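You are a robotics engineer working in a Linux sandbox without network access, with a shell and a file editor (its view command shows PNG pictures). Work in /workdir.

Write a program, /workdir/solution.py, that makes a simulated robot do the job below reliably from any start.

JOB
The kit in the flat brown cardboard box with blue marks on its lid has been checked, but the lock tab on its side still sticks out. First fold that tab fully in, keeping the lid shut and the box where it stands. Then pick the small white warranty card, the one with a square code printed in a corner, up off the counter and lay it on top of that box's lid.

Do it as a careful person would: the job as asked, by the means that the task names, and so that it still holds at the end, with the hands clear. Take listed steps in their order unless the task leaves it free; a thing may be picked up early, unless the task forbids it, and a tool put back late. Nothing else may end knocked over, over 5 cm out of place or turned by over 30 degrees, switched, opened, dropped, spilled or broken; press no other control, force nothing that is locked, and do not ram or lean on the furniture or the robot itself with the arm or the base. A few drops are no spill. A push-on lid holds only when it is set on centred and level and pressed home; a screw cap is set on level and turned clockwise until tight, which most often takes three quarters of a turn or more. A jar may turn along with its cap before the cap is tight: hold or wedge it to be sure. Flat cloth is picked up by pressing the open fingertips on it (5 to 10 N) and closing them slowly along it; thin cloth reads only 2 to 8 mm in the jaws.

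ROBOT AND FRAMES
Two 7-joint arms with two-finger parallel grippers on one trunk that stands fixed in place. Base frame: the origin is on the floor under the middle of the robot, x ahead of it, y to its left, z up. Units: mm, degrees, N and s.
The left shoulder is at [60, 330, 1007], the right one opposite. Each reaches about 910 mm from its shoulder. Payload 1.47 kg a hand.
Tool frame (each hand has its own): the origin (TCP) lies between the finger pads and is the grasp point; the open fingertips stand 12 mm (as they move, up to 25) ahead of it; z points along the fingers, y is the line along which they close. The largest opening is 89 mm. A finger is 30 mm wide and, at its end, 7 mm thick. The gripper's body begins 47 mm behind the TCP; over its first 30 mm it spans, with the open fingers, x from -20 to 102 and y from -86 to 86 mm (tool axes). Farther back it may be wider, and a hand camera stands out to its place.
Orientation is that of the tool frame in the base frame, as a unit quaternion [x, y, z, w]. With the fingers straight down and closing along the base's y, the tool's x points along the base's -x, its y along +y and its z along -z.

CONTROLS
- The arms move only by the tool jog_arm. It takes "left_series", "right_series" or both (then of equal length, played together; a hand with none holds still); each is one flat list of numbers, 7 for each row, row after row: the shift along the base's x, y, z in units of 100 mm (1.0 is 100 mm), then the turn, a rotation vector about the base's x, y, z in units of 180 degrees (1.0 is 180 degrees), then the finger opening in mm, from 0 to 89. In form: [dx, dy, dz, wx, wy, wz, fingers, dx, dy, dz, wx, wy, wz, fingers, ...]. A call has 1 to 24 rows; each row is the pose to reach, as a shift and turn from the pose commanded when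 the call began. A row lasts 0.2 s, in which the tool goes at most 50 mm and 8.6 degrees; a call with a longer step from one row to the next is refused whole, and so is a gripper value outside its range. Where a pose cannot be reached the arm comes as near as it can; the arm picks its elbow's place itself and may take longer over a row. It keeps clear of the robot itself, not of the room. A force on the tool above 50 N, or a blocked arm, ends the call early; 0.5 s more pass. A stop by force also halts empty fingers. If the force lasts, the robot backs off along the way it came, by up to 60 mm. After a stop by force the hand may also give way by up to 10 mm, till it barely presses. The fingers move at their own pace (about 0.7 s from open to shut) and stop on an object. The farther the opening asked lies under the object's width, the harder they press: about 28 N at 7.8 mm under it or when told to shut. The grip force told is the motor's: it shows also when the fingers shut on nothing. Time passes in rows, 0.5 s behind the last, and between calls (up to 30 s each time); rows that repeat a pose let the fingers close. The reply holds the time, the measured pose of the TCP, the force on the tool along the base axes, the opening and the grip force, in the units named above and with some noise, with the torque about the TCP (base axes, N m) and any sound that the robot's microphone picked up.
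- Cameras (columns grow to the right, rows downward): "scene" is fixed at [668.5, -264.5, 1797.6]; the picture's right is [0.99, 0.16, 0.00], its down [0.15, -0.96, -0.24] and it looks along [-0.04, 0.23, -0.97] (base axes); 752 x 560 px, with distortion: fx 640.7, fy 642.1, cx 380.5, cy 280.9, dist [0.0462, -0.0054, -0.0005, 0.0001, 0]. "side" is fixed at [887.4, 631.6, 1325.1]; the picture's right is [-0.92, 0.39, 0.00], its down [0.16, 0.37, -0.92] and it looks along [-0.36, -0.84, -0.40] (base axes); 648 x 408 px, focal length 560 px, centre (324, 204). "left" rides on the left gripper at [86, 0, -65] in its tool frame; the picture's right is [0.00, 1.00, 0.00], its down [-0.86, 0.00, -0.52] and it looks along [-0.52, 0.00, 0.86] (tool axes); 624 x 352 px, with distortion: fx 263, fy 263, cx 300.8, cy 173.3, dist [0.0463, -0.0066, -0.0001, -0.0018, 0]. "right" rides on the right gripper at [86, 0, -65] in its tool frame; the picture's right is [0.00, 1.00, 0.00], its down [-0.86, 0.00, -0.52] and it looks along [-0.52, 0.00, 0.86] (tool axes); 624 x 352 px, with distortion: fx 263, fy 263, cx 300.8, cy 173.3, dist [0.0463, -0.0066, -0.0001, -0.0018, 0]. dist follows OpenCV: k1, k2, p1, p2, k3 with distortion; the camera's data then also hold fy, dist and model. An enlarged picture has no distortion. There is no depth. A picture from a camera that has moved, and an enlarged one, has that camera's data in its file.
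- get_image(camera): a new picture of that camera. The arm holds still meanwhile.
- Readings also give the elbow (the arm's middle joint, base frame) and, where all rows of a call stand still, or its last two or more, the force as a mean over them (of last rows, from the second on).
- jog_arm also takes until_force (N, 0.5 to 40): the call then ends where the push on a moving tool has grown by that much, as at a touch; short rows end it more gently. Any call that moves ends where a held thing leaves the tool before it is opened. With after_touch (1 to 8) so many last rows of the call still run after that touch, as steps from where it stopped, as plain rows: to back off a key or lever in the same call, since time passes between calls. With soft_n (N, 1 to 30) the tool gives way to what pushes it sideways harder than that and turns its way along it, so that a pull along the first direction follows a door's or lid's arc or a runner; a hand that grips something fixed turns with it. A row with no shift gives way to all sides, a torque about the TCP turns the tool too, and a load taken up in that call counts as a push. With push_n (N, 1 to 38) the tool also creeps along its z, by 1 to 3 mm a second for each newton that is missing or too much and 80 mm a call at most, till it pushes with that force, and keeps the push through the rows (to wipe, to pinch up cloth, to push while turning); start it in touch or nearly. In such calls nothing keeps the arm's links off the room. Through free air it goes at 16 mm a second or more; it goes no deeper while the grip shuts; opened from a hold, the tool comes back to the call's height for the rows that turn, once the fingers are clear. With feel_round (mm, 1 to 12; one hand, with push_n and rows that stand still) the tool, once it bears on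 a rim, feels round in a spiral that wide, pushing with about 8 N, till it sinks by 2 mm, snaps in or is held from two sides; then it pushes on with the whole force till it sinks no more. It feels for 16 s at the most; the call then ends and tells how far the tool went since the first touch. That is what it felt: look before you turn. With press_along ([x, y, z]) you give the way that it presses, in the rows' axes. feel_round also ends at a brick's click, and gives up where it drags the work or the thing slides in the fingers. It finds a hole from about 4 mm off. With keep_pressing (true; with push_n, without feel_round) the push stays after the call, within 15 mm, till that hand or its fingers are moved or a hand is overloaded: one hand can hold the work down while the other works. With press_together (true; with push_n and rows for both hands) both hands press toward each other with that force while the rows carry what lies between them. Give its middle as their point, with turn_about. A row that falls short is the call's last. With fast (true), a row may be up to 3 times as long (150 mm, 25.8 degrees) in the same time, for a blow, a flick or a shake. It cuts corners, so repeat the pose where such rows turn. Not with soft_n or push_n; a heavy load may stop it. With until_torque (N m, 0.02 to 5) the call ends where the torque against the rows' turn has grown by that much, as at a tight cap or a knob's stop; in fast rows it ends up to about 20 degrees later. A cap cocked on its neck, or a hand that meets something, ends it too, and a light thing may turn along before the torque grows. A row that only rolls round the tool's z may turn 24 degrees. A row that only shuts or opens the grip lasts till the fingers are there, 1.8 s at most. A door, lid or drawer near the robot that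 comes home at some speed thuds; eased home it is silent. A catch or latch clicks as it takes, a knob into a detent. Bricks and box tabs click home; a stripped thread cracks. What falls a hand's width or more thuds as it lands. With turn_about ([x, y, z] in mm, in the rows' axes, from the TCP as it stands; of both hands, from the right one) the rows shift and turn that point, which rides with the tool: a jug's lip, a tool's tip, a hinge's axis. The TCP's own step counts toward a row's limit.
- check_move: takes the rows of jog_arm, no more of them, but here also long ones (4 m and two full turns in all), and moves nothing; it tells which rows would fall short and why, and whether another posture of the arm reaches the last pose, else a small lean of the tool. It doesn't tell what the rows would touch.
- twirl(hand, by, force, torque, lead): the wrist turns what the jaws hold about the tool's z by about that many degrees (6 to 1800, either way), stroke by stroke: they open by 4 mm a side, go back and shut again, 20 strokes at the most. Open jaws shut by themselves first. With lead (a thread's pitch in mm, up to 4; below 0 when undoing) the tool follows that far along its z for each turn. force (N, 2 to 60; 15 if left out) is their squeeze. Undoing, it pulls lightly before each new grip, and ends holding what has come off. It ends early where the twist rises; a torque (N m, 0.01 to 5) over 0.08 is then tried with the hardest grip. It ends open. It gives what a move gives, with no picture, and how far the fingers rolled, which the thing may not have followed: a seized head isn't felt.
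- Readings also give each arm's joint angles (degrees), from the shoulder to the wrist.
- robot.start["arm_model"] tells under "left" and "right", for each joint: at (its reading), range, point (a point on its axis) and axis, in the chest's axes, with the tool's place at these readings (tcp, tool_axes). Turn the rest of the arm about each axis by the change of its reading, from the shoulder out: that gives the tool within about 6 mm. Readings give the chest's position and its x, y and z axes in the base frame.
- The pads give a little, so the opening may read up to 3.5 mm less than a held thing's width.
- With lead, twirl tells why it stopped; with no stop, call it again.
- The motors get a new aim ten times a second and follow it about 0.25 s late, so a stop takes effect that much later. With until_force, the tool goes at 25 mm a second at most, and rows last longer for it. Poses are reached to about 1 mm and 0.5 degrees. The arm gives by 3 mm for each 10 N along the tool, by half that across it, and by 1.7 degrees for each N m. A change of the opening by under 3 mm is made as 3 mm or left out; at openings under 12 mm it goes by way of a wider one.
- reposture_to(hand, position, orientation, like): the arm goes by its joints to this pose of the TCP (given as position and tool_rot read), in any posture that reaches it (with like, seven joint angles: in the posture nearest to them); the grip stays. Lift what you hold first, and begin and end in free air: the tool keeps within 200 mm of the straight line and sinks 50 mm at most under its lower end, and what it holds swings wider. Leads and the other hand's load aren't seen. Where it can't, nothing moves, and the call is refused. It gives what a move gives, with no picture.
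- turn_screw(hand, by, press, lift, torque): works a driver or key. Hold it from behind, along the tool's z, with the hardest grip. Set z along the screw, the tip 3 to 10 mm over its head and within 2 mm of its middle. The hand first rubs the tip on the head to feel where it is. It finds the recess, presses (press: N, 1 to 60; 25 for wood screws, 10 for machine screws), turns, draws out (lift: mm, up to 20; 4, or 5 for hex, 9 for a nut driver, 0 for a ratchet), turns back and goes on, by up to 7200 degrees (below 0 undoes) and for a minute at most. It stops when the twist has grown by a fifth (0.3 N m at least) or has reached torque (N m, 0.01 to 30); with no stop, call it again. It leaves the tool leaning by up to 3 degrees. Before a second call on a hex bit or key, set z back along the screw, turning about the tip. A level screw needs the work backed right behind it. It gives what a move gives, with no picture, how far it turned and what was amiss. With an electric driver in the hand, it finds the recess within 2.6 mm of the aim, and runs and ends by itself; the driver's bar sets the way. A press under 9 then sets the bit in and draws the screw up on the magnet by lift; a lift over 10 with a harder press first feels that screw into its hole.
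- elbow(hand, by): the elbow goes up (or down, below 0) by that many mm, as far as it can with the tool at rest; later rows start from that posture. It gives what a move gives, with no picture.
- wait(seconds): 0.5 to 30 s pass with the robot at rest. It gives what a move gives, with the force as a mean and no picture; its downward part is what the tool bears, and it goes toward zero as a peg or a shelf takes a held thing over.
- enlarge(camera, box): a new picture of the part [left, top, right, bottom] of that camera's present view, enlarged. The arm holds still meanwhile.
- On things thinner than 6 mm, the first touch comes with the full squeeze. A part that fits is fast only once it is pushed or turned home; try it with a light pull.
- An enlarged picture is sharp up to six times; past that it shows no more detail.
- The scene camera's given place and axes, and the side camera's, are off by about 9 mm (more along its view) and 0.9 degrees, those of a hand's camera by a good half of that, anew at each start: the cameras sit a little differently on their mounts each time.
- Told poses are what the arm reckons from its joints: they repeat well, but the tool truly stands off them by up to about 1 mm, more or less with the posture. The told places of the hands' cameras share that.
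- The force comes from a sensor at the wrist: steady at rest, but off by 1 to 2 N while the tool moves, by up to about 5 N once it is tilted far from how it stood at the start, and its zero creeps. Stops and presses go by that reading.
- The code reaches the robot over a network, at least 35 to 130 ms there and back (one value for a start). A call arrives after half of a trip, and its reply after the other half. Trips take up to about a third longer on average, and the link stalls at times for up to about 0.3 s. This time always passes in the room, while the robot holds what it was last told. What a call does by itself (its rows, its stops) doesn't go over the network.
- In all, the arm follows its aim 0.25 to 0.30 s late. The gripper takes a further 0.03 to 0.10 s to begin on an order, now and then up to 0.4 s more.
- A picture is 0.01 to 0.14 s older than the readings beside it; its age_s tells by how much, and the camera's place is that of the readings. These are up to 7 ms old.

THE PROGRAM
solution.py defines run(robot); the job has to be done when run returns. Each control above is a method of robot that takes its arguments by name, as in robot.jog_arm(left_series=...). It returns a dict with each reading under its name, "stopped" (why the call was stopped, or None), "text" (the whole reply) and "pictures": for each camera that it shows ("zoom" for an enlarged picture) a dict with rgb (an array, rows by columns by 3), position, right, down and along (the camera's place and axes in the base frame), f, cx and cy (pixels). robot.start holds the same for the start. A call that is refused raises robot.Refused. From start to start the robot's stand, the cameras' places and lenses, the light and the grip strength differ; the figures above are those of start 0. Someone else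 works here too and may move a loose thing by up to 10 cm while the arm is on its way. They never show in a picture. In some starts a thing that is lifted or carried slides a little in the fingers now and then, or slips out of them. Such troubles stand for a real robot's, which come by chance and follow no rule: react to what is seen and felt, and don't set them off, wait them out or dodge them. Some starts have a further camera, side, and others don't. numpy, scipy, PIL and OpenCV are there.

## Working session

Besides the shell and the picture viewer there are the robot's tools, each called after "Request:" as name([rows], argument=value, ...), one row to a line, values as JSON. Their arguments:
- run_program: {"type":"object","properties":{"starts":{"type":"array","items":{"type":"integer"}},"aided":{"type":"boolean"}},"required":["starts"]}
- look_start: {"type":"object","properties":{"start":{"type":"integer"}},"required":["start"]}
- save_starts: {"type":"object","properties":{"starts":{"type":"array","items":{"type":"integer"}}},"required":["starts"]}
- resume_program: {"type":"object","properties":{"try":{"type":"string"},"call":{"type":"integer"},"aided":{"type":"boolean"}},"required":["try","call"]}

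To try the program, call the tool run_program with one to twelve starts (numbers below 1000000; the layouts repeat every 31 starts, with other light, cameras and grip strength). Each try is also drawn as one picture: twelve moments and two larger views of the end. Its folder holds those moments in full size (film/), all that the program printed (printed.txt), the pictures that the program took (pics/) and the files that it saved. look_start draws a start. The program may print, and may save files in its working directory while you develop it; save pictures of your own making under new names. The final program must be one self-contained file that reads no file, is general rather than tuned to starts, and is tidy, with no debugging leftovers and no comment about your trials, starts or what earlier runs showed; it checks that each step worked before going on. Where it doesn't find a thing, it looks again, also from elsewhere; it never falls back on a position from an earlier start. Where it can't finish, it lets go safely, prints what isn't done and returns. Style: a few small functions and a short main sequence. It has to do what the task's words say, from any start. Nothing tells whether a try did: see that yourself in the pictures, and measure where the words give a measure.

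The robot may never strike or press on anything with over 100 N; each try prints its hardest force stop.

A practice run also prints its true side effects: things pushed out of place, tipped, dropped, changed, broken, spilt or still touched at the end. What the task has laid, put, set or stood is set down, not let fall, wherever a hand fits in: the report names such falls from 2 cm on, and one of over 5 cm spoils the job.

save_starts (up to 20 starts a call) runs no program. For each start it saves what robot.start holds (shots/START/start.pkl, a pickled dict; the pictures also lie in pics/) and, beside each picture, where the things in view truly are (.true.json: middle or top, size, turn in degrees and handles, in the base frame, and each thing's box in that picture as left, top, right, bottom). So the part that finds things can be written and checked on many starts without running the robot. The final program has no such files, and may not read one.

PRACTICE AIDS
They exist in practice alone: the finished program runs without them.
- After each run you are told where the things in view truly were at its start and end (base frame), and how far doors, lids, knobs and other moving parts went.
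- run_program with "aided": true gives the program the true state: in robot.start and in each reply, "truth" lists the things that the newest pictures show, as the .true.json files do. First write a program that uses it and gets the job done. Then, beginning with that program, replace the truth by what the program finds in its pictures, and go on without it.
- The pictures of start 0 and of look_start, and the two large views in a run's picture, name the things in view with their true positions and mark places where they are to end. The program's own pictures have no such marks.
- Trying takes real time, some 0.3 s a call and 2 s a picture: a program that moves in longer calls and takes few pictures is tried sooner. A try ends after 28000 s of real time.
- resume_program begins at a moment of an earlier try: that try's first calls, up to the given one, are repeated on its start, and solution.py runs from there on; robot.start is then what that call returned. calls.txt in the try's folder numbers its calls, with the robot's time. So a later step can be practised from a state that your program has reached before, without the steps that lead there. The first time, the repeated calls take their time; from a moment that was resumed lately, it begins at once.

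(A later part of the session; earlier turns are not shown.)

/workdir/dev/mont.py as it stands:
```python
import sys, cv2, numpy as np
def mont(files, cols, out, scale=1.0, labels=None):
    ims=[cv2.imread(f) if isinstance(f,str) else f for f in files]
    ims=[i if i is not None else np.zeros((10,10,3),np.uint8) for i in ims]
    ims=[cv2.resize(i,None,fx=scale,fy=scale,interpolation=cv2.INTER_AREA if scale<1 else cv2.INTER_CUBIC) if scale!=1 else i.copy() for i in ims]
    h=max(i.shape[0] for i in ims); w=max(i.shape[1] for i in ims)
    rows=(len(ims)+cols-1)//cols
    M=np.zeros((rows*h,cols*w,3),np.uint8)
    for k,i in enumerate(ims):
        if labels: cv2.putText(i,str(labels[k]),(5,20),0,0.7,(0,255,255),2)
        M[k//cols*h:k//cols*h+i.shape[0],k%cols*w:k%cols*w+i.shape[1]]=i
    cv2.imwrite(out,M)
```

```bash
cd /workdir; python3 - <<'E'
import sys; sys.path.insert(0,'dev')
from mont import *
import json,os,pickle
crops=[];lab=[]
for s in sorted(map(int,os.listdir('shots'))):
    t={}
    for c in ['scene','left','right','side']:
        f=f'shots/{s}/pics/000_{c}.true.json'
        if os.path.exists(f):
            for x in json.load(open(f))['things']:
                t[x['name']]=x
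                if c=='side' and x['name']=='lock tab' and 'box' in x:
                    b=x['box']; im=cv2.imread(f'shots/{s}/pics/000_side.png'); im=cv2.copyMakeBorder(im,60,60,60,60,0)
                    cx,cy=(b[0]+b[2])//2+60,(b[1]+b[3])//2+60
                    crops.append(im[cy-50:cy+50,cx-60:cx+60]); lab.append(s)
    d=pickle.load(open(f'shots/{s}/start.pkl','rb'))
    print(s, d['pictures']['scene']['position'], d['pictures']['scene']['f'], d['pictures']['scene']['rgb'].shape, d['pictures']['left']['f'],d['pictures']['left']['rgb'].shape, 'side' in d['pictures'], t['lock tab']['pivot'],t['lock tab']['now'],t['warranty card']['centre'], d['left_position'], d['right_position'], d['chest position'])
mont(crops[:12],4,'view/tabs.png',3,lab)
E
```

```text
0 [ 668.5 -264.5 1797.6] 640.7 (560, 752, 3) 263.0 (352, 624, 3) True [677.0, 18.0, 837.0] 90.0 [890.0, -300.0, 800.0] [365.4, 138.2, 1098.9] [353.8, -168.4, 1159.8] [0.0, 0.1, 1007.0]
1 [ 616.7  296.2 1982.7] 741.9 (560, 752, 3) 263.0 (352, 624, 3) True [627.0, 18.0, 837.0] 90.0 [840.0, -300.0, 800.0] [462.5, 653.3, 1062.0] [410.7, -213.7, 1065.2] [-0.2, -0.0, 1006.8]
2 [ 823.9 -137.8 1799.3] 482.3 (560, 752, 3) 263.0 (352, 624, 3) True [727.0, 18.0, 837.0] 90.0 [940.0, -300.0, 800.0] [379.2, 96.2, 1138.0] [417.9, -199.1, 1079.2] [-0.0, -0.1, 1007.1]
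3 [ 633.4   33.9 1813.9] 741.9 (560, 752, 3) 263.0 (352, 624, 3) True [677.0, 18.0, 837.0] 90.0 [890.0, -300.0, 800.0] [368.4, 132.5, 1083.4] [340.2, -193.9, 1131.7] [0.0, -0.1, 1006.9]
4 [ 890.8 -138.  1745.1] 599.6 (560, 752, 3) 263.0 (352, 624, 3) True [627.0, 18.0, 837.0] 90.0 [840.0, -300.0, 800.0] [372.6, 123.2, 1071.6] [330.9, -209.6, 1138.6] [0.0, -0.1, 1007.0]
5 [ 812.   -62.4 1812.6] 704.2 (560, 752, 3) 263.0 (352, 624, 3) True [727.0, 18.0, 837.0] 90.0 [940.0, -300.0, 800.0] [370.5, 126.8, 1099.0] [413.3, -207.8, 1077.5] [0.0, 0.1, 1006.9]
6 [1043.4   38.8 2086.9] 741.9 (560, 752, 3) 263.0 (352, 624, 3) True [677.0, 18.0, 837.0] 90.0 [890.0, -300.0, 800.0] [366.1, 139.3, 1139.4] [344.4, -186.0, 1138.3] [0.0, 0.1, 1007.0]
7 [ 724.8 -372.3 1737.7] 528.9 (560, 752, 3) 263.0 (352, 624, 3) True [627.0, 18.0, 837.0] 90.0 [840.0, -300.0, 800.0] [375.2, 111.3, 1104.5] [343.8, -187.9, 1135.5] [-0.1, -0.0, 1007.0]
8 [ 966.9  -94.3 1767.4] 634.3 (560, 752, 3) 263.0 (352, 624, 3) True [727.0, 18.0, 837.0] 90.0 [940.0, -300.0, 800.0] [441.5, 138.8, 1056.0] [392.3, -246.6, 1077.2] [0.1, -0.0, 1006.9]
9 [ 906.8 -113.3 1765.1] 555.0 (560, 752, 3) 263.0 (352, 624, 3) True [677.0, 18.0, 837.0] 90.0 [890.0, -300.0, 800.0] [375.8, 110.6, 1124.6] [330.8, -211.2, 1161.6] [-0.1, 0.1, 1007.2]
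10 [ 881.6   49.6 1741.6] 704.2 (560, 752, 3) 263.0 (352, 624, 3) True [627.0, 18.0, 837.0] 90.0 [840.0, -300.0, 800.0] [365.4, 141.0, 1120.2] [351.9, -172.5, 1108.5] [-0.2, 0.2, 1007.0]
11 [ 823.6 -310.3 1781.8] 452.5 (560, 752, 3) 263.0 (352, 624, 3) True [727.0, 18.0, 837.0] 90.0 [940.0, -300.0, 800.0] [371.1, 124.1, 1142.9] [361.1, -150.6, 1083.7] [-0.0, 0.1, 1007.0]
12 [ 853.1  -95.1 1785.3] 600.4 (560, 752, 3) 263.0 (352, 624, 3) True [677.0, 18.0, 837.0] 90.0 [890.0, -300.0, 800.0] [371.2, 124.2, 1145.8] [339.9, -194.0, 1113.3] [-0.1, 0.1, 1007.1]
13 [ 787.  -489.4 2054.6] 741.9 (560, 752, 3) 263.0 (352, 624, 3) True [627.0, 18.0, 837.0] 90.0 [840.0, -300.0, 800.0] [380.6, 91.5, 1103.3] [360.8, -152.2, 1090.5] [0.2, 0.1, 1006.9]
14 [ 801.9   36.5 1815. ] 741.7 (560, 752, 3) 263.0 (352, 624, 3) True [727.0, 18.0, 837.0] 90.0 [940.0, -300.0, 800.0] [363.0, 147.7, 1085.7] [363.7, -143.7, 1079.6] [-0.1, -0.0, 1007.0]
15 [ 682.7 -150.6 1804.7] 494.3 (560, 752, 3) 263.0 (352, 624, 3) True [677.0, 18.0, 837.0] 90.0 [890.0, -300.0, 800.0] [375.5, 112.0, 1122.6] [364.1, -145.8, 1111.0] [0.0, -0.1, 1007.0]
16 [ 777.2 -313.9 1747.5] 477.6 (560, 752, 3) 263.0 (352, 624, 3) True [627.0, 18.0, 837.0] 90.0 [840.0, -300.0, 800.0] [361.9, 148.7, 1127.7] [362.9, -147.0, 1148.2] [0.0, -0.1, 1007.1]
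17 [ 827.9 -213.1 1802.8] 454.3 (560, 752, 3) 263.0 (352, 624, 3) True [727.0, 18.0, 837.0] 90.0 [940.0, -300.0, 800.0] [365.8, 139.0, 1134.7] [348.5, -177.7, 1162.7] [0.0, -0.1, 1007.1]
18 [ 850.1 -276.2 1758.3] 503.5 (560, 752, 3) 263.0 (352, 624, 3) True [677.0, 18.0, 837.0] 90.0 [890.0, -300.0, 800.0] [377.7, 106.5, 1103.7] [349.9, -174.2, 1116.3] [-0.1, -0.2, 1007.0]
19 [ 884.7  -68.  1745.2] 653.4 (560, 752, 3) 263.0 (352, 624, 3) True [627.0, 18.0, 837.0] 90.0 [840.0, -300.0, 800.0] [373.8, 119.4, 1152.1] [346.8, -182.1, 1125.3] [-0.0, 0.1, 1007.0]
20 [ 968.1    6.7 1765.9] 657.3 (560, 752, 3) 263.0 (352, 624, 3) True [727.0, 18.0, 837.0] 90.0 [940.0, -300.0, 800.0] [370.6, 126.8, 1151.6] [346.3, -182.7, 1103.9] [-0.2, 0.1, 1007.1]
21 [ 711.  -186.6 1800.8] 489.7 (560, 752, 3) 263.0 (352, 624, 3) True [677.0, 18.0, 837.0] 90.0 [890.0, -300.0, 800.0] [379.8, 95.3, 1152.9] [345.9, -183.3, 1116.2] [0.2, 0.0, 1007.2]
22 [ 888.5  -87.9 1741.1] 641.9 (560, 752, 3) 263.0 (352, 624, 3) True [627.0, 18.0, 837.0] 90.0 [840.0, -300.0, 800.0] [374.7, 112.7, 1150.7] [353.4, -168.8, 1131.0] [-0.0, -0.1, 1007.1]
23 [ 966.2 -113.7 1780.7] 524.4 (560, 752, 3) 263.0 (352, 624, 3) True [727.0, 18.0, 837.0] 90.0 [940.0, -300.0, 800.0] [355.0, 165.0, 1160.7] [403.9, -226.2, 1093.9] [-0.0, 0.1, 1006.9]
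24 [ 625.2 -259.3 1793.1] 741.9 (560, 752, 3) 263.0 (352, 624, 3) True [677.0, 18.0, 837.0] 90.0 [890.0, -300.0, 800.0] [373.8, 117.2, 1087.4] [362.8, -147.3, 1110.0] [-0.1, 0.1, 1007.0]
25 [ 851.6 -114.2 1757.8] 632.8 (560, 752, 3) 263.0 (352, 624, 3) True [627.0, 18.0, 837.0] 90.0 [840.0, -300.0, 800.0] [367.9, 134.2, 1116.5] [433.4, -267.6, 1118.6] [0.1, 0.2, 1006.9]
26 [ 695.4  -36.8 1824.4] 633.9 (560, 752, 3) 263.0 (352, 624, 3) True [727.0, 18.0, 837.0] 90.0 [940.0, -300.0, 800.0] [371.4, 124.5, 1125.9] [428.0, -176.3, 1080.1] [-0.0, 0.0, 1007.2]
27 [ 912.6 -157.6 1754.5] 595.3 (560, 752, 3) 263.0 (352, 624, 3) True [677.0, 18.0, 837.0] 90.0 [890.0, -300.0, 800.0] [443.8, 131.9, 1062.0] [393.4, -243.3, 1070.4] [0.1, 0.0, 1007.0]
28 [ 709.8   11.9 1778.6] 739.4 (560, 752, 3) 263.0 (352, 624, 3) True [627.0, 18.0, 837.0] 90.0 [840.0, -300.0, 800.0] [375.9, 112.0, 1118.1] [360.4, -154.0, 1135.4] [0.0, 0.0, 1007.1]
29 [ 892.3 -285.2 1762.9] 479.3 (560, 752, 3) 263.0 (352, 624, 3) True [727.0, 18.0, 837.0] 90.0 [940.0, -300.0, 800.0] [378.4, 100.8, 1115.5] [403.4, -227.1, 1084.1] [-0.0, 0.0, 1007.0]
30 [ 694.2  116.  1809. ] 737.2 (560, 752, 3) 263.0 (352, 624, 3) True [727.0, 18.0, 837.0] 90.0 [940.0, -300.0, 800.0] [373.3, 118.4, 1087.3] [339.9, -193.4, 1157.7] [-0.1, 0.0, 1006.9]
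31 [ 828.5 -215.  1781.8] 525.9 (560, 752, 3) 263.0 (352, 624, 3) True [677.0, 18.0, 837.0] 90.0 [890.0, -300.0, 800.0] [375.6, 111.6, 1088.3] [331.1, -209.3, 1158.5] [-0.1, -0.2, 1007.0]
32 [ 692.9  -30.1 1798. ] 692.8 (560, 752, 3) 263.0 (352, 624, 3) True [627.0, 18.0, 837.0] 90.0 [840.0, -300.0, 800.0] [364.3, 142.1, 1105.6] [348.9, -178.2, 1139.9] [-0.2, 0.0, 1007.0]
62 [ 923.4   86.6 1925.2] 627.0 (560, 752, 3) 263.0 (352, 624, 3) True [677.0, 18.0, 837.0] 90.0 [890.0, -300.0, 800.0] [371.3, 582.1, 1070.6] [361.1, -151.7, 1155.0] [-0.1, -0.0, 1007.1]
100 [ 759.6 -232.4 1774.3] 514.5 (560, 752, 3) 263.0 (352, 624, 3) True [627.0, 18.0, 837.0] 90.0 [840.0, -300.0, 800.0] [442.7, 132.1, 1056.0] [337.9, -197.8, 1157.0] [-0.1, 0.0, 1006.9]
1234 [ 833.7   77.8 1731.6] 696.0 (560, 752, 3) 263.0 (352, 624, 3) True [627.0, 18.0, 837.0] 90.0 [840.0, -300.0, 800.0] [381.1, 87.9, 1149.2] [348.8, -178.5, 1120.6] [0.1, -0.0, 1007.1]
99999 [ 841.4   32.9 1774.9] 693.4 (560, 752, 3) 263.0 (352, 624, 3) True [677.0, 18.0, 837.0] 90.0 [890.0, -300.0, 800.0] [373.5, 119.3, 1084.9] [352.5, -170.6, 1156.3] [0.1, -0.0, 1007.0]
```

View /workdir/view/tabs.png

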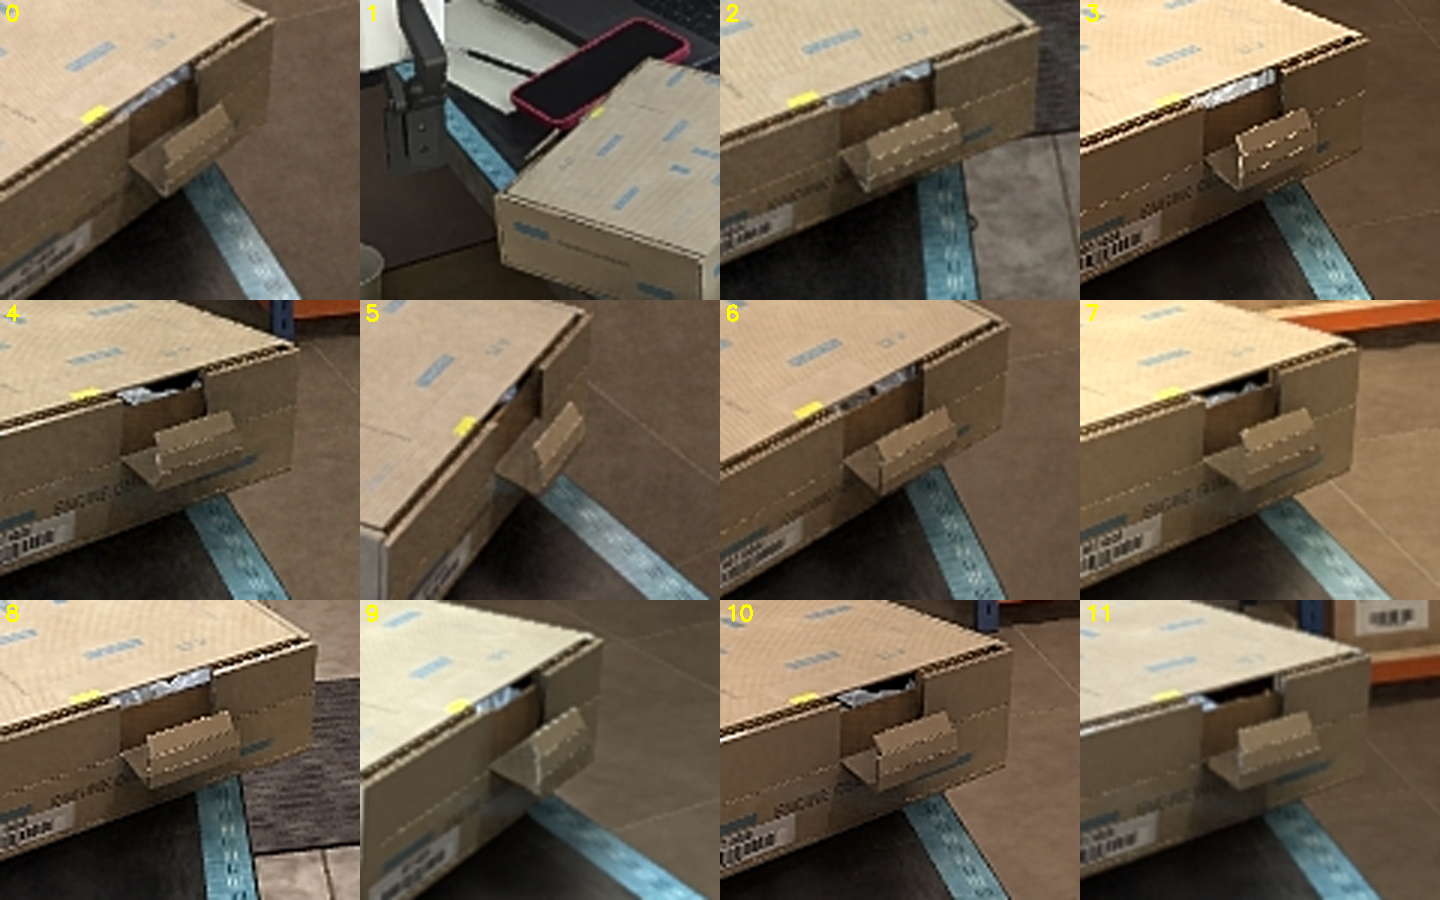

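```bash
cd /workdir; cat > dev/lib0.py <<'E'
import numpy as np, cv2, pickle, time
from scipy.spatial.transform import Rotation as Rot
UP=np.array([0,0,1.])
def unit(v): v=np.asarray(v,float); return v/np.linalg.norm(v)
def frame(z, x_hint):
    z=unit(z); x=unit(np.asarray(x_hint,float)-z*np.dot(z,x_hint)); return np.column_stack([x,np.cross(z,x),z])
def pointing(yaw,tilt,roll=0):
    """tilt from straight down toward heading yaw; roll about own z"""
    R0=np.diag([-1.,1,-1])
    return (Rot.from_euler('z',yaw,degrees=True)*Rot.from_euler('y',-tilt,degrees=True)).as_matrix()@R0@Rot.from_euler('z',roll,degrees=True).as_matrix()
class Bot:
    def __init__(s,robot):
        s.r=robot; s.last=robot.start
        s.w={h:min(89,s.last[h+'_width']) for h in('left','right')}
    def pose(s,h): return np.array(s.last[h+'_position'],float),Rot.from_quat(s.last[h+'_tool_rot']).as_matrix()
    def rows(s,h,way,w=None,step=45,turn=8):
        p0,R0=s.pose(h); p,R=p0,R0; out=[]
        if w is not None: s.w[h]=w
        for q,S in way:
            q=np.asarray(q,float); S=R if S is None else S
            rv=Rot.from_matrix(S@R.T).as_rotvec()
            n=max(1,int(np.ceil(max(np.linalg.norm(q-p)/step,np.degrees(np.linalg.norm(rv))/turn))))
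            for i in range(1,n+1):
                out.append((p+(q-p)*i/n,Rot.from_rotvec(rv*i/n).as_matrix()@R))
            p,R=q,S
        return out
    def flat(s,h,rows):
        p0,R0=s.pose(h)
        return [float(v) for p,R in rows for v in [*(p-p0)/100,*Rot.from_matrix(R@R0.T).as_rotvec()/np.pi,s.w[h]]]
    def path(s,h,way,w=None,step=45,turn=8,hold=0,**kw):
        rows=s.rows(h,way,w,step,turn); rows+=rows[-1:]*hold
        for i in range(0,len(rows),24):
            s.last=s.r.jog_arm(**{h+'_series':s.flat(h,rows[i:i+24])},**kw)
            if s.last['stopped']: break
        s.say(h)
        return s.last
    def move(s,h,p,R=None,w=None,**kw): return s.path(h,[(p,R)],w,**kw)
    def say(s,h):
        l=s.last
        print(h,'t',l['time_s'],'p',l[h+'_position'],'F',l[h+'_force'],'w',l[h+'_width'],'q',l[h+'_joint angles'],'stop',l['stopped'],[x for x in l['text'].split('\n') if 'sound' in x or 'short' in x])
    def check(s,h,p,R):
        return s.r.check_move(**{h+'_series':s.flat(h,[(np.asarray(p,float),R)])})
    def pic(s,c): 
        s.last=s.r.get_image(camera=c); return s.last['pictures'][c]
    def zoom(s,c,box):
        s.last=s.r.enlarge(camera=c,box=[int(b) for b in box]); return s.last['pictures']['zoom']
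    def zoom_at(s,c,P,half):
        cam=s.r.start['pictures'][c]; u,v=project(cam,P); H,W=cam['rgb'].shape[:2]; hv=half*H/W
        u=np.clip(u,half,W-half); v=np.clip(v,hv,H-hv)
        return s.zoom(c,[u-half,v-hv,u+half,v+hv])
def cam_axes(c): return np.array([c['right'],c['down'],c['along']],float)
def project(c,P):
    P=np.asarray(P,float); q=(P.reshape(-1,3)-c['position'])@cam_axes(c).T
    K=np.array([[c['f'],0,c['cx']],[0,c.get('fy',c['f']),c['cy']],[0,0,1]])
    uv=cv2.projectPoints(q,np.zeros(3),np.zeros(3),K,np.array(c.get('dist',np.zeros(5)),float))[0]
    return uv.reshape(P.shape[:-1]+(2,))
def truth(reply,name):
    for t in reply['truth'] if isinstance(reply['truth'],list) else reply['truth']['things']:
        if t['name']==name: return t
E
cat > dev/e1.py <<'E'
def run(robot):
    b=Bot(robot)
    print(type(robot.start['truth']), str(robot.start['truth'])[:300])
    tab=truth(robot.start,'lock tab'); lid=truth(robot.start,'box lid')
    P=np.array(tab['pivot'])
    b.zoom_at('side',P,54)
    print(b.last.keys())
    b.zoom_at('side',np.array(lid['centre'])-[0,0,30],130)
    b.zoom_at('scene',lid['centre'],130)
    b.zoom_at('scene',truth(robot.start,'warranty card')['centre'],70)
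    b.zoom_at('side',[665,-250,800],70)
    # left looks at the tab along the wall
    R=pointing(-10,40)
    print(b.check('left',P+[-120,45,40],R)['text'])
    b.move('left',P+[-120,45,40],R)
    print(b.last['text'], b.last['pictures'].keys())
    b.pic('left'); 
    b.move('left',P+[-120,45,40],R,w=0,hold=3)
    b.pic('left'); b.pic('side')
    R=pointing(0,60,90)
    b.move('right',[600,-250,880],R,w=0)
    b.pic('right'); b.pic('side'); b.pic('scene')
    b.zoom_at('side',[570,-250,900],70)
E
cat dev/lib0.py dev/e1.py > solution.py
```

```text
(no output)
```

Request:
run_program(starts=[0], aided=true)

```text
start 0: the program crashed; ended at 0 s after 5 calls; force stops 0; side effects: none; picture: runs/003_start0/film.png
truly, at the start (base frame, mm): lock tab middle [669.0, 33.0, 838.0], turned to 90.0 degrees (shut 0.0, open 150.0); warranty card middle [890.0, -300.0, 800.0], its own corners [[833.0, -270.0, 800.0], [880.0, -364.0, 800.0], [947.0, -330.0, 800.0], [900.0, -236.0, 800.0]], 100% lying open; box lid middle [737.0, -48.0, 870.0], turned to -0.0 degrees (shut 0.0, open 125.0); tuck flap middle [697.0, 25.0, 844.0], turned to 0.5 degrees (shut -17.0, open 90.0); right dust flap middle [652.0, -98.0, 844.0], turned to 0.6 degrees (shut -11.0, open 85.0)
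truly, at the end (base frame, mm): lock tab middle [669.0, 33.0, 838.0], turned to 90.0 degrees (shut 0.0, open 150.0); warranty card middle [890.0, -300.0, 800.0], its own corners [[833.0, -270.0, 800.0], [880.0, -364.0, 800.0], [947.0, -330.0, 800.0], [900.0, -236.0, 800.0]], 100% lying open; box lid middle [737.0, -48.0, 870.0], turned to -0.0 degrees (shut 0.0, open 125.0); tuck flap middle [697.0, 25.0, 844.0], turned to 0.5 degrees (shut -17.0, open 90.0); right dust flap middle [652.0, -98.0, 844.0], turned to 0.6 degrees (shut -11.0, open 85.0)
truly, parts that move: lock tab turns from 0 (shut) to 150 (open) degrees: 90 at the start, 90 to 90 on the way, 90 at the end; box lid turns from 0 (shut) to 125 (open) degrees: -0 at the start, -0 to -0 on the way, -0 at the end; tuck flap turns from -17 (shut) to 90 (open) degrees: 0.5 at the start, 0.5 to 0.5 on the way, 0.5 at the end; right dust flap turns from -11 (shut) to 85 (open) degrees: 0.6 at the start, 0.6 to 0.6 on the way, 0.6 at the end
<class 'list'> [{'name': 'lock tab', 'centre': [669.0, 33.0, 838.0], 'handles': [[666.0, 39.0, 831.0]], 'moves': 'turns', 'axis': [-0.86, -0.51, -0.07], 'pivot': [677.0, 18.0, 837.0], 'now': 90.0, 'shut_open': [0.0, 150.0]}, {'name': 'warranty card', 'centre': [890.0, -300.0, 800.0], 'corners': [[947.0, -330.0, 80
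dict_keys(['stopped', 'text', '6.00 times; it has an f, cx and cy of its own', 'truth', 'pictures'])
Traceback (most recent call last):
  File "solution.py", line 73, in run
    print(b.check('left',P+[-120,45,40],R)['text'])
          ~~~~~~~^^^^^^^^^^^^^^^^^^^^^^^^^
  File "solution.py", line 42, in check
    return s.r.check_move(**{h+'_series':s.flat(h,[(np.asarray(p,float),R)])})
                                         ~~~~~~^^^^^^^^^^^^^^^^^^^^^^^^^^^^^
  File "solution.py", line 28, in flat
    p0,R0=s.pose(h)
          ~~~~~~^^^
  File "solution.py", line 15, in pose
    def pose(s,h): return np.array(s.last[h+'_position'],float),Rot.from_quat(s.last[h+'_tool_rot']).as_matrix()
                                   ~~~~~~^^^^^^^^^^^^^^^
KeyError: 'left_position'
```

```bash
cd /workdir; python3 - <<'E'
s=open('dev/lib0.py').read()
s=s.replace("s.last=s.r.get_image(camera=c); return","s.last={**s.last,**s.r.get_image(camera=c)}; return").replace("s.last=s.r.enlarge(camera=c,box=[int(b) for b in box]); return","s.last={**s.last,**s.r.enlarge(camera=c,box=[int(b) for b in box])}; return")
open('dev/lib0.py','w').write(s)
E
cat dev/lib0.py dev/e1.py > solution.py; ls runs/003_start0 runs/003_start0/pics
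```

```text
runs/003_start0:
calls.txt
film
film.png
pics
printed.txt
solution.py

runs/003_start0/pics:
000_left.json
000_left.png
000_right.json
000_right.png
000_scene.json
000_scene.png
000_side.json
000_side.png
001_zoom.json
001_zoom.png
002_zoom.json
002_zoom.png
003_zoom.json
003_zoom.png
004_zoom.json
004_zoom.png
005_zoom.json
005_zoom.png
```

Request:
run_program(starts=[0], aided=true)

```text
start 0: the program ran to its end; ended at 8 s after 16 calls; force stops 0; side effects: none; picture: runs/004_start0/film.png
truly, at the start (base frame, mm): lock tab middle [669.0, 33.0, 838.0], turned to 90.0 degrees (shut 0.0, open 150.0); warranty card middle [890.0, -300.0, 800.0], its own corners [[833.0, -270.0, 800.0], [880.0, -364.0, 800.0], [947.0, -330.0, 800.0], [900.0, -236.0, 800.0]], 100% lying open; box lid middle [737.0, -48.0, 870.0], turned to -0.0 degrees (shut 0.0, open 125.0); tuck flap middle [697.0, 25.0, 844.0], turned to 0.5 degrees (shut -17.0, open 90.0); right dust flap middle [652.0, -98.0, 844.0], turned to 0.6 degrees (shut -11.0, open 85.0)
truly, at the end (base frame, mm): lock tab middle [669.0, 33.0, 838.0], turned to 90.0 degrees (shut 0.0, open 150.0); warranty card middle [890.0, -300.0, 800.0], its own corners [[833.0, -270.0, 800.0], [880.0, -364.0, 800.0], [947.0, -330.0, 800.0], [900.0, -236.0, 800.0]], 100% lying open; box lid middle [737.0, -48.0, 870.0], turned to -0.0 degrees (shut 0.0, open 125.0); tuck flap middle [697.0, 25.0, 844.0], turned to 0.5 degrees (shut -17.0, open 90.0); right dust flap middle [652.0, -98.0, 844.0], turned to 0.6 degrees (shut -11.0, open 85.0); bag of steel fittings middle [693.0, -80.0, 819.0]; cardboard box middle [738.0, -44.0, 839.0], turned -149.0 degrees; mobile phone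 middle [788.0, 173.0, 817.0], turned -77.0 degrees; ballpoint pen middle [727.0, 252.0, 804.0], turned -26.0 degrees; left dust flap middle [824.0, 5.0, 859.0], turned to 0.6 degrees (shut -11.0, open 85.0); pen cap middle [701.0, 303.0, 805.0], turned -28.0 degrees; delivery note middle [742.0, 293.0, 800.0], its own corners [[645.0, 373.0, 800.0], [698.0, 175.0, 800.0], [839.0, 213.0, 800.0], [786.0, 411.0, 800.0]], 100% lying open; mouse pad middle [878.0, -2.0, 806.0], turned -94.0 degrees; portable drive middle [884.0, 114.0, 805.0], turned -82.0 degrees; computer mouse middle [900.0, 38.0, 821.0], turned -76.0 degrees; mouse main button middle [914.0, 58.0, 824.0], slid to -0.0 (shut 0.0, open 1.0)
truly, parts that move: lock tab turns from 0 (shut) to 150 (open) degrees: 90 at the start, 90 to 90 on the way, 90 at the end; box lid turns from 0 (shut) to 125 (open) degrees: -0 at the start, -0 to -0 on the way, -0 at the end; tuck flap turns from -17 (shut) to 90 (open) degrees: 0.5 at the start, 0.5 to 0.5 on the way, 0.5 at the end; right dust flap turns from -11 (shut) to 85 (open) degrees: 0.6 at the start, 0.6 to 0.6 on the way, 0.6 at the end; left dust flap turns from -11 (shut) to 85 (open) degrees: 0.6 at the start, 0.6 to 0.6 on the way, 0.6 at the end; mouse main button slides from 0 (shut) to 1 (open) mm: -0 at the start, -0 to -0 on the way, -0 at the end
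<class 'list'> [{'name': 'lock tab', 'centre': [669.0, 33.0, 838.0], 'handles': [[666.0, 39.0, 831.0]], 'moves': 'turns', 'axis': [-0.86, -0.51, -0.07], 'pivot': [677.0, 18.0, 837.0], 'now': 90.0, 'shut_open': [0.0, 150.0]}, {'name': 'warranty card', 'centre': [890.0, -300.0, 800.0], 'corners': [[947.0, -330.0, 80
dict_keys(['stopped', 'text', 'time_s', 'left_position', 'left_tool_rot', 'left_force', 'left_wrist_torque', 'left_width', 'left_grip_force', 'left_joint angles', 'left_elbow', 'right_position', 'right_tool_rot', 'right_force', 'right_wrist_torque', 'right_width', 'right_grip_force', 'right_joint angles', 'right_elbow', 'chest position', 'chest axes', 'truth', 'pictures', 'arm_model', '6.00 times; it has an f, cx and cy of its own'])
every row is in reach
left t 2.4 p [557.3, 63.1, 877.2] F [0.5, 0.0, 0.1] w 88.8 q [36.1, 12.7, -11.8, 127.5, -80.9, 7.7, -86.3] stop None []
time_s: 2.4
left_position: [557.3, 63.1, 877.2]
left_tool_rot: [0.081, 0.936, -0.027, 0.342]
left_force: [0.5, 0.0, 0.1]
left_wrist_torque: [-0.01, 0.12, -0.08]
left_width: 88.8
left_grip_force: 0.1
left_joint angles: [36.1, 12.7, -11.8, 127.5, -80.9, 7.7, -86.3]
left_elbow: [159.0, 270.8, 1281.0]
right_position: [353.8, -168.3, 1159.8]
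right_tool_rot: [0.0, 1.0, -0.001, 0.0]
right_force: [-0.1, -0.1, -0.1]
right_wrist_torque: [0.01, -0.02, 0.0]
right_width: 88.8
right_grip_force: 0.1
right_joint angles: [64.1, -27.7, -24.0, 108.4, -11.1, 97.3, -138.8]
right_elbow: [37.8, -424.0, 1289.1]
left joints allow a turn about the tool's z of: [90.0, -360.0]
chest position: [0.0, 0.1, 1007.0]
chest axes: [[1.0, 0.0, 0.0], [0.0, 1.0, 0.0], [0.0, 0.0, 1.0]] dict_keys([])
left t 3.8 p [557.0, 63.0, 876.7] F [0.1, 0.0, 0.1] w 0.0 q [35.9, 12.8, -12.0, 127.4, -81.9, 6.8, -85.5] stop None []
right t 7.4 p [599.7, -250.0, 879.6] F [0.0, -0.8, -0.9] w 0.0 q [-9.4, 25.1, 28.8, 145.6, 25.9, -52.9, -108.1] stop None []
```

```bash
cd /workdir; ls runs/004_start0/pics; cat runs/004_start0/calls.txt | cut -c1-200; python3 - <<'E'
import sys,glob; sys.path.insert(0,'dev')
from mont import *
f=sorted(glob.glob('runs/004_start0/pics/*.png'))[4:]
mont(f[:4],2,'view/a.png'); mont(f[4:],3,'view/b.png',0.9)
E
```

```text
000_left.json
000_left.png
000_right.json
000_right.png
000_scene.json
000_scene.png
000_side.json
000_side.png
001_zoom.json
001_zoom.png
002_zoom.json
002_zoom.png
003_zoom.json
003_zoom.png
004_zoom.json
004_zoom.png
005_zoom.json
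005_zoom.png
008_left.json
008_left.png
010_left.json
010_left.png
011_side.json
011_side.png
014_right.json
014_right.png
015_side.json
015_side.png
016_scene.json
016_scene.png
017_zoom.json
017_zoom.png
1 0.1 s enlarge
2 0.1 s enlarge
3 0.2 s enlarge
4 0.2 s enlarge
5 0.3 s enlarge
6 0.3 s check_move
7 2.4 s jog_arm
8 2.4 s get_image
9 3.8 s jog_arm
10 3.8 s get_image
11 3.9 s get_image
12 7.4 s jog_arm
13 7.5 s get_image
14 7.5 s get_image
15 7.6 s get_image
16 7.6 s enlarge
```

View /workdir/view/a.png

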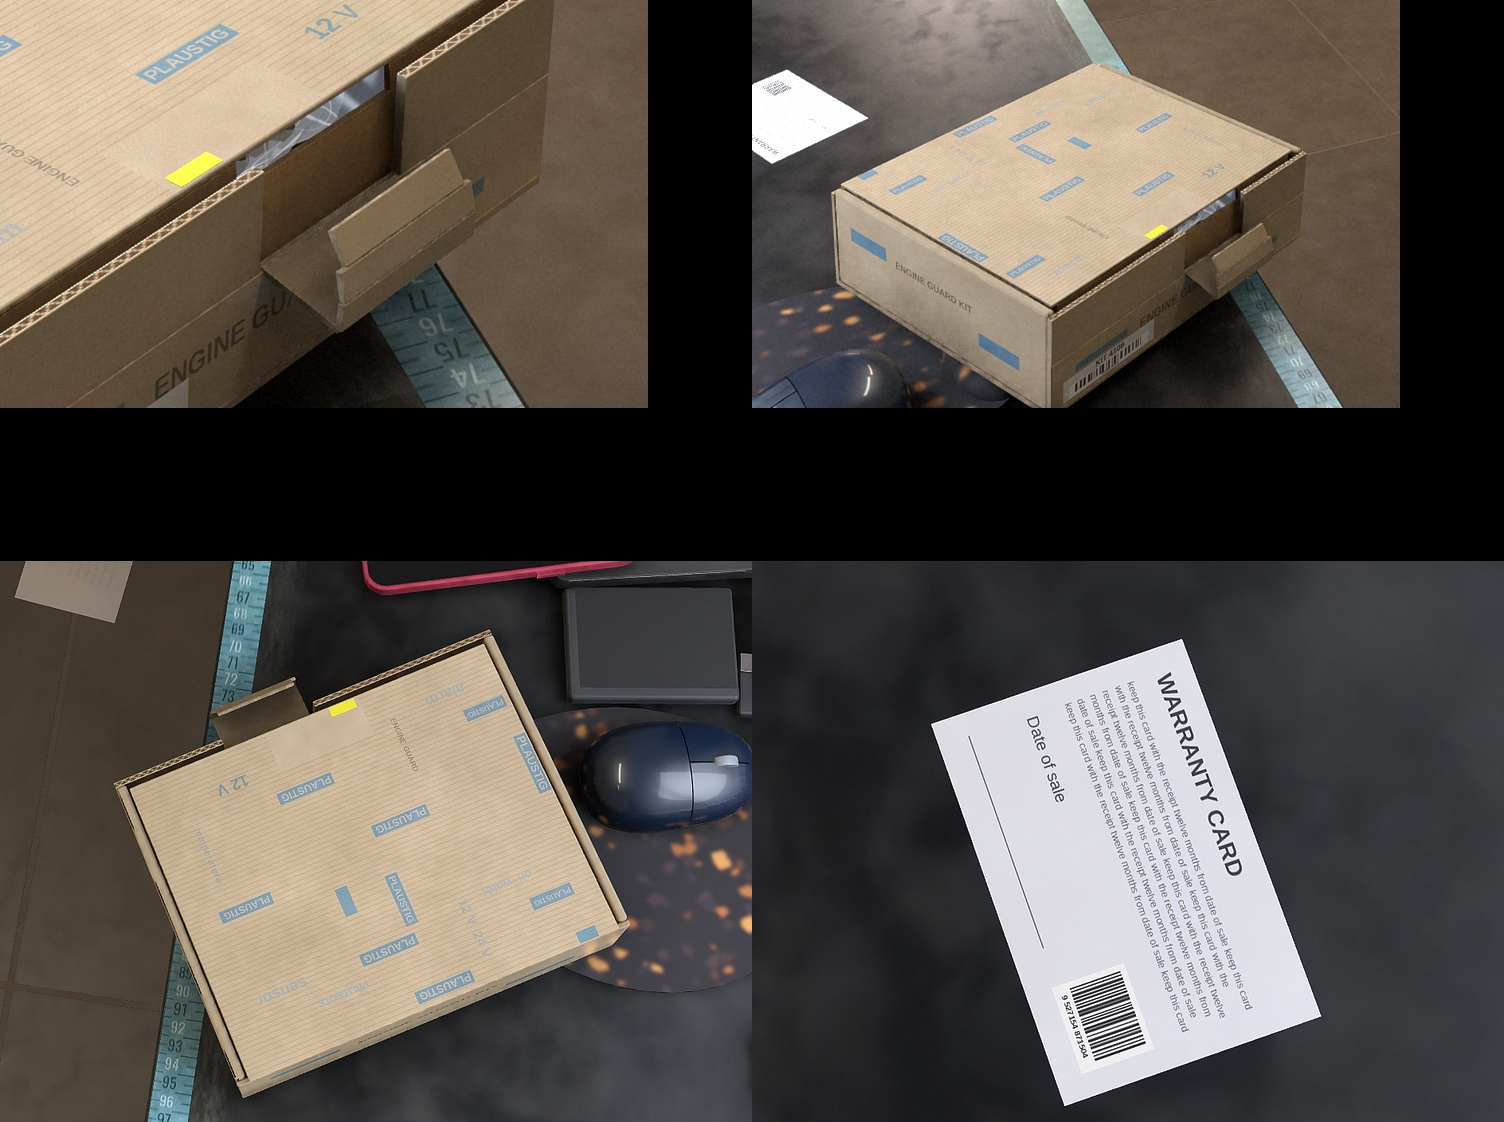

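View /workdir/view/b.png

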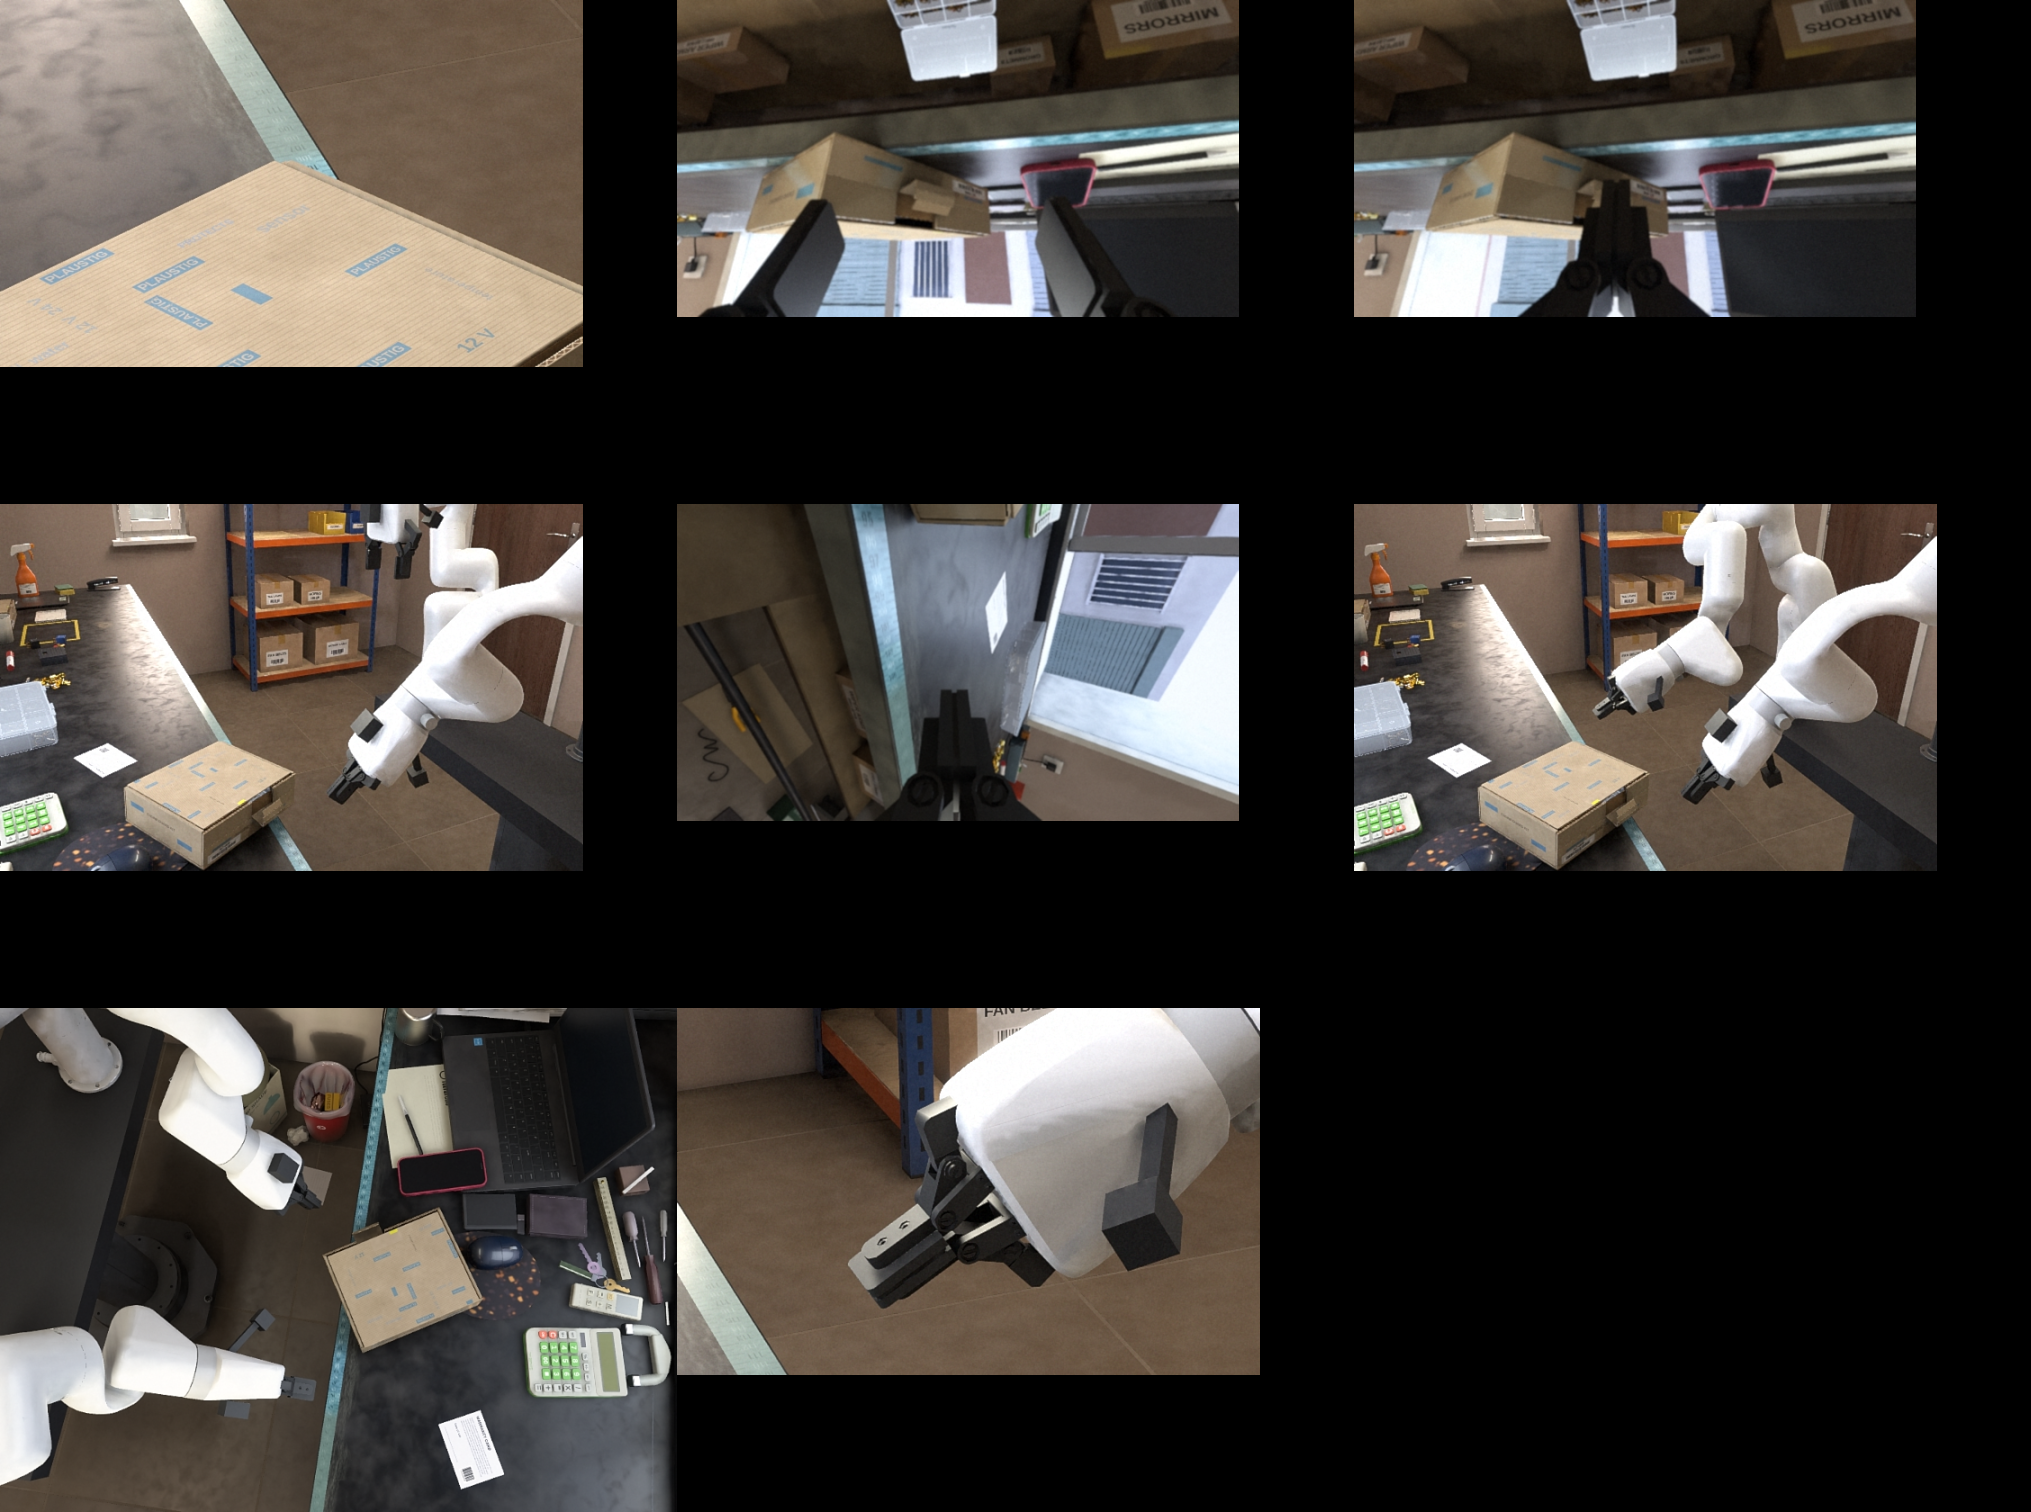

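```bash
cd /workdir; cat > dev/e2.py <<'E'
TIP=24.3
def run(robot):
    b=Bot(robot)
    tab=truth(robot.start,'lock tab'); lid=truth(robot.start,'box lid')
    P=np.array(tab['pivot']); u=-unit(tab['axis']); n=unit(np.cross(UP,u)); w=np.cross(u,n)
    R=frame(-n*np.cos(.55)-w*np.sin(.55), -u)
    def at(a,h): return P+n*a+w*h-R[:,2]*TIP
    b.move('left',at(70,60),R,w=0)
    b.pic('left')
    b.move('left',at(55,-10),R); 
    b.move('left',at(20,-19),R,step=10,until_force=3)
    b.zoom_at('side',P,70); b.pic('left')
    for a,h in [(20,-10),(21,-2),(19,6),(15,13),(11,17),(8,18),(5,18),(3,18),(1,18),(-1,18),(-3,18),(-5,18)]:
        b.move('left',at(a,h),R,step=5,hold=2)
        t=truth(b.last,'lock tab'); print('   ',a,h,t and (t['now'],t['pivot']), np.dot(b.last['left_force'],n).round(1))
        if a in(19,8,1): b.zoom_at('side',P,70)
    print(b.last['text'])
    b.move('left',at(60,40),R)
    b.zoom_at('side',P,70)
    # fingertip geometry
    X=np.array([700,-330,800.])
    for tilt,roll,wd in [(0,0,0),(0,0,45),(20,90,0),(40,90,0),(55,90,0),(30,180,0),(55,180,0),(55,180,40)]:
        R=pointing(0,tilt,roll)
        b.move('right',X+[0,0,50]-R[:,2]*TIP,R,w=wd,hold=2)
        b.move('right',X+[0,0,-5]-R[:,2]*TIP,R,step=3,until_force=2)
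        b.last=robot.wait(seconds=0.5)
        print('touch',tilt,roll,wd,b.last['right_position'],b.last['right_force'],'tip z',(b.pose('right')[0]+R[:,2]*TIP)[2])
        b.move('right',X+[0,0,50]-R[:,2]*TIP,R)
E
cat dev/lib0.py dev/e2.py > solution.py
```

```text
(no output)
```

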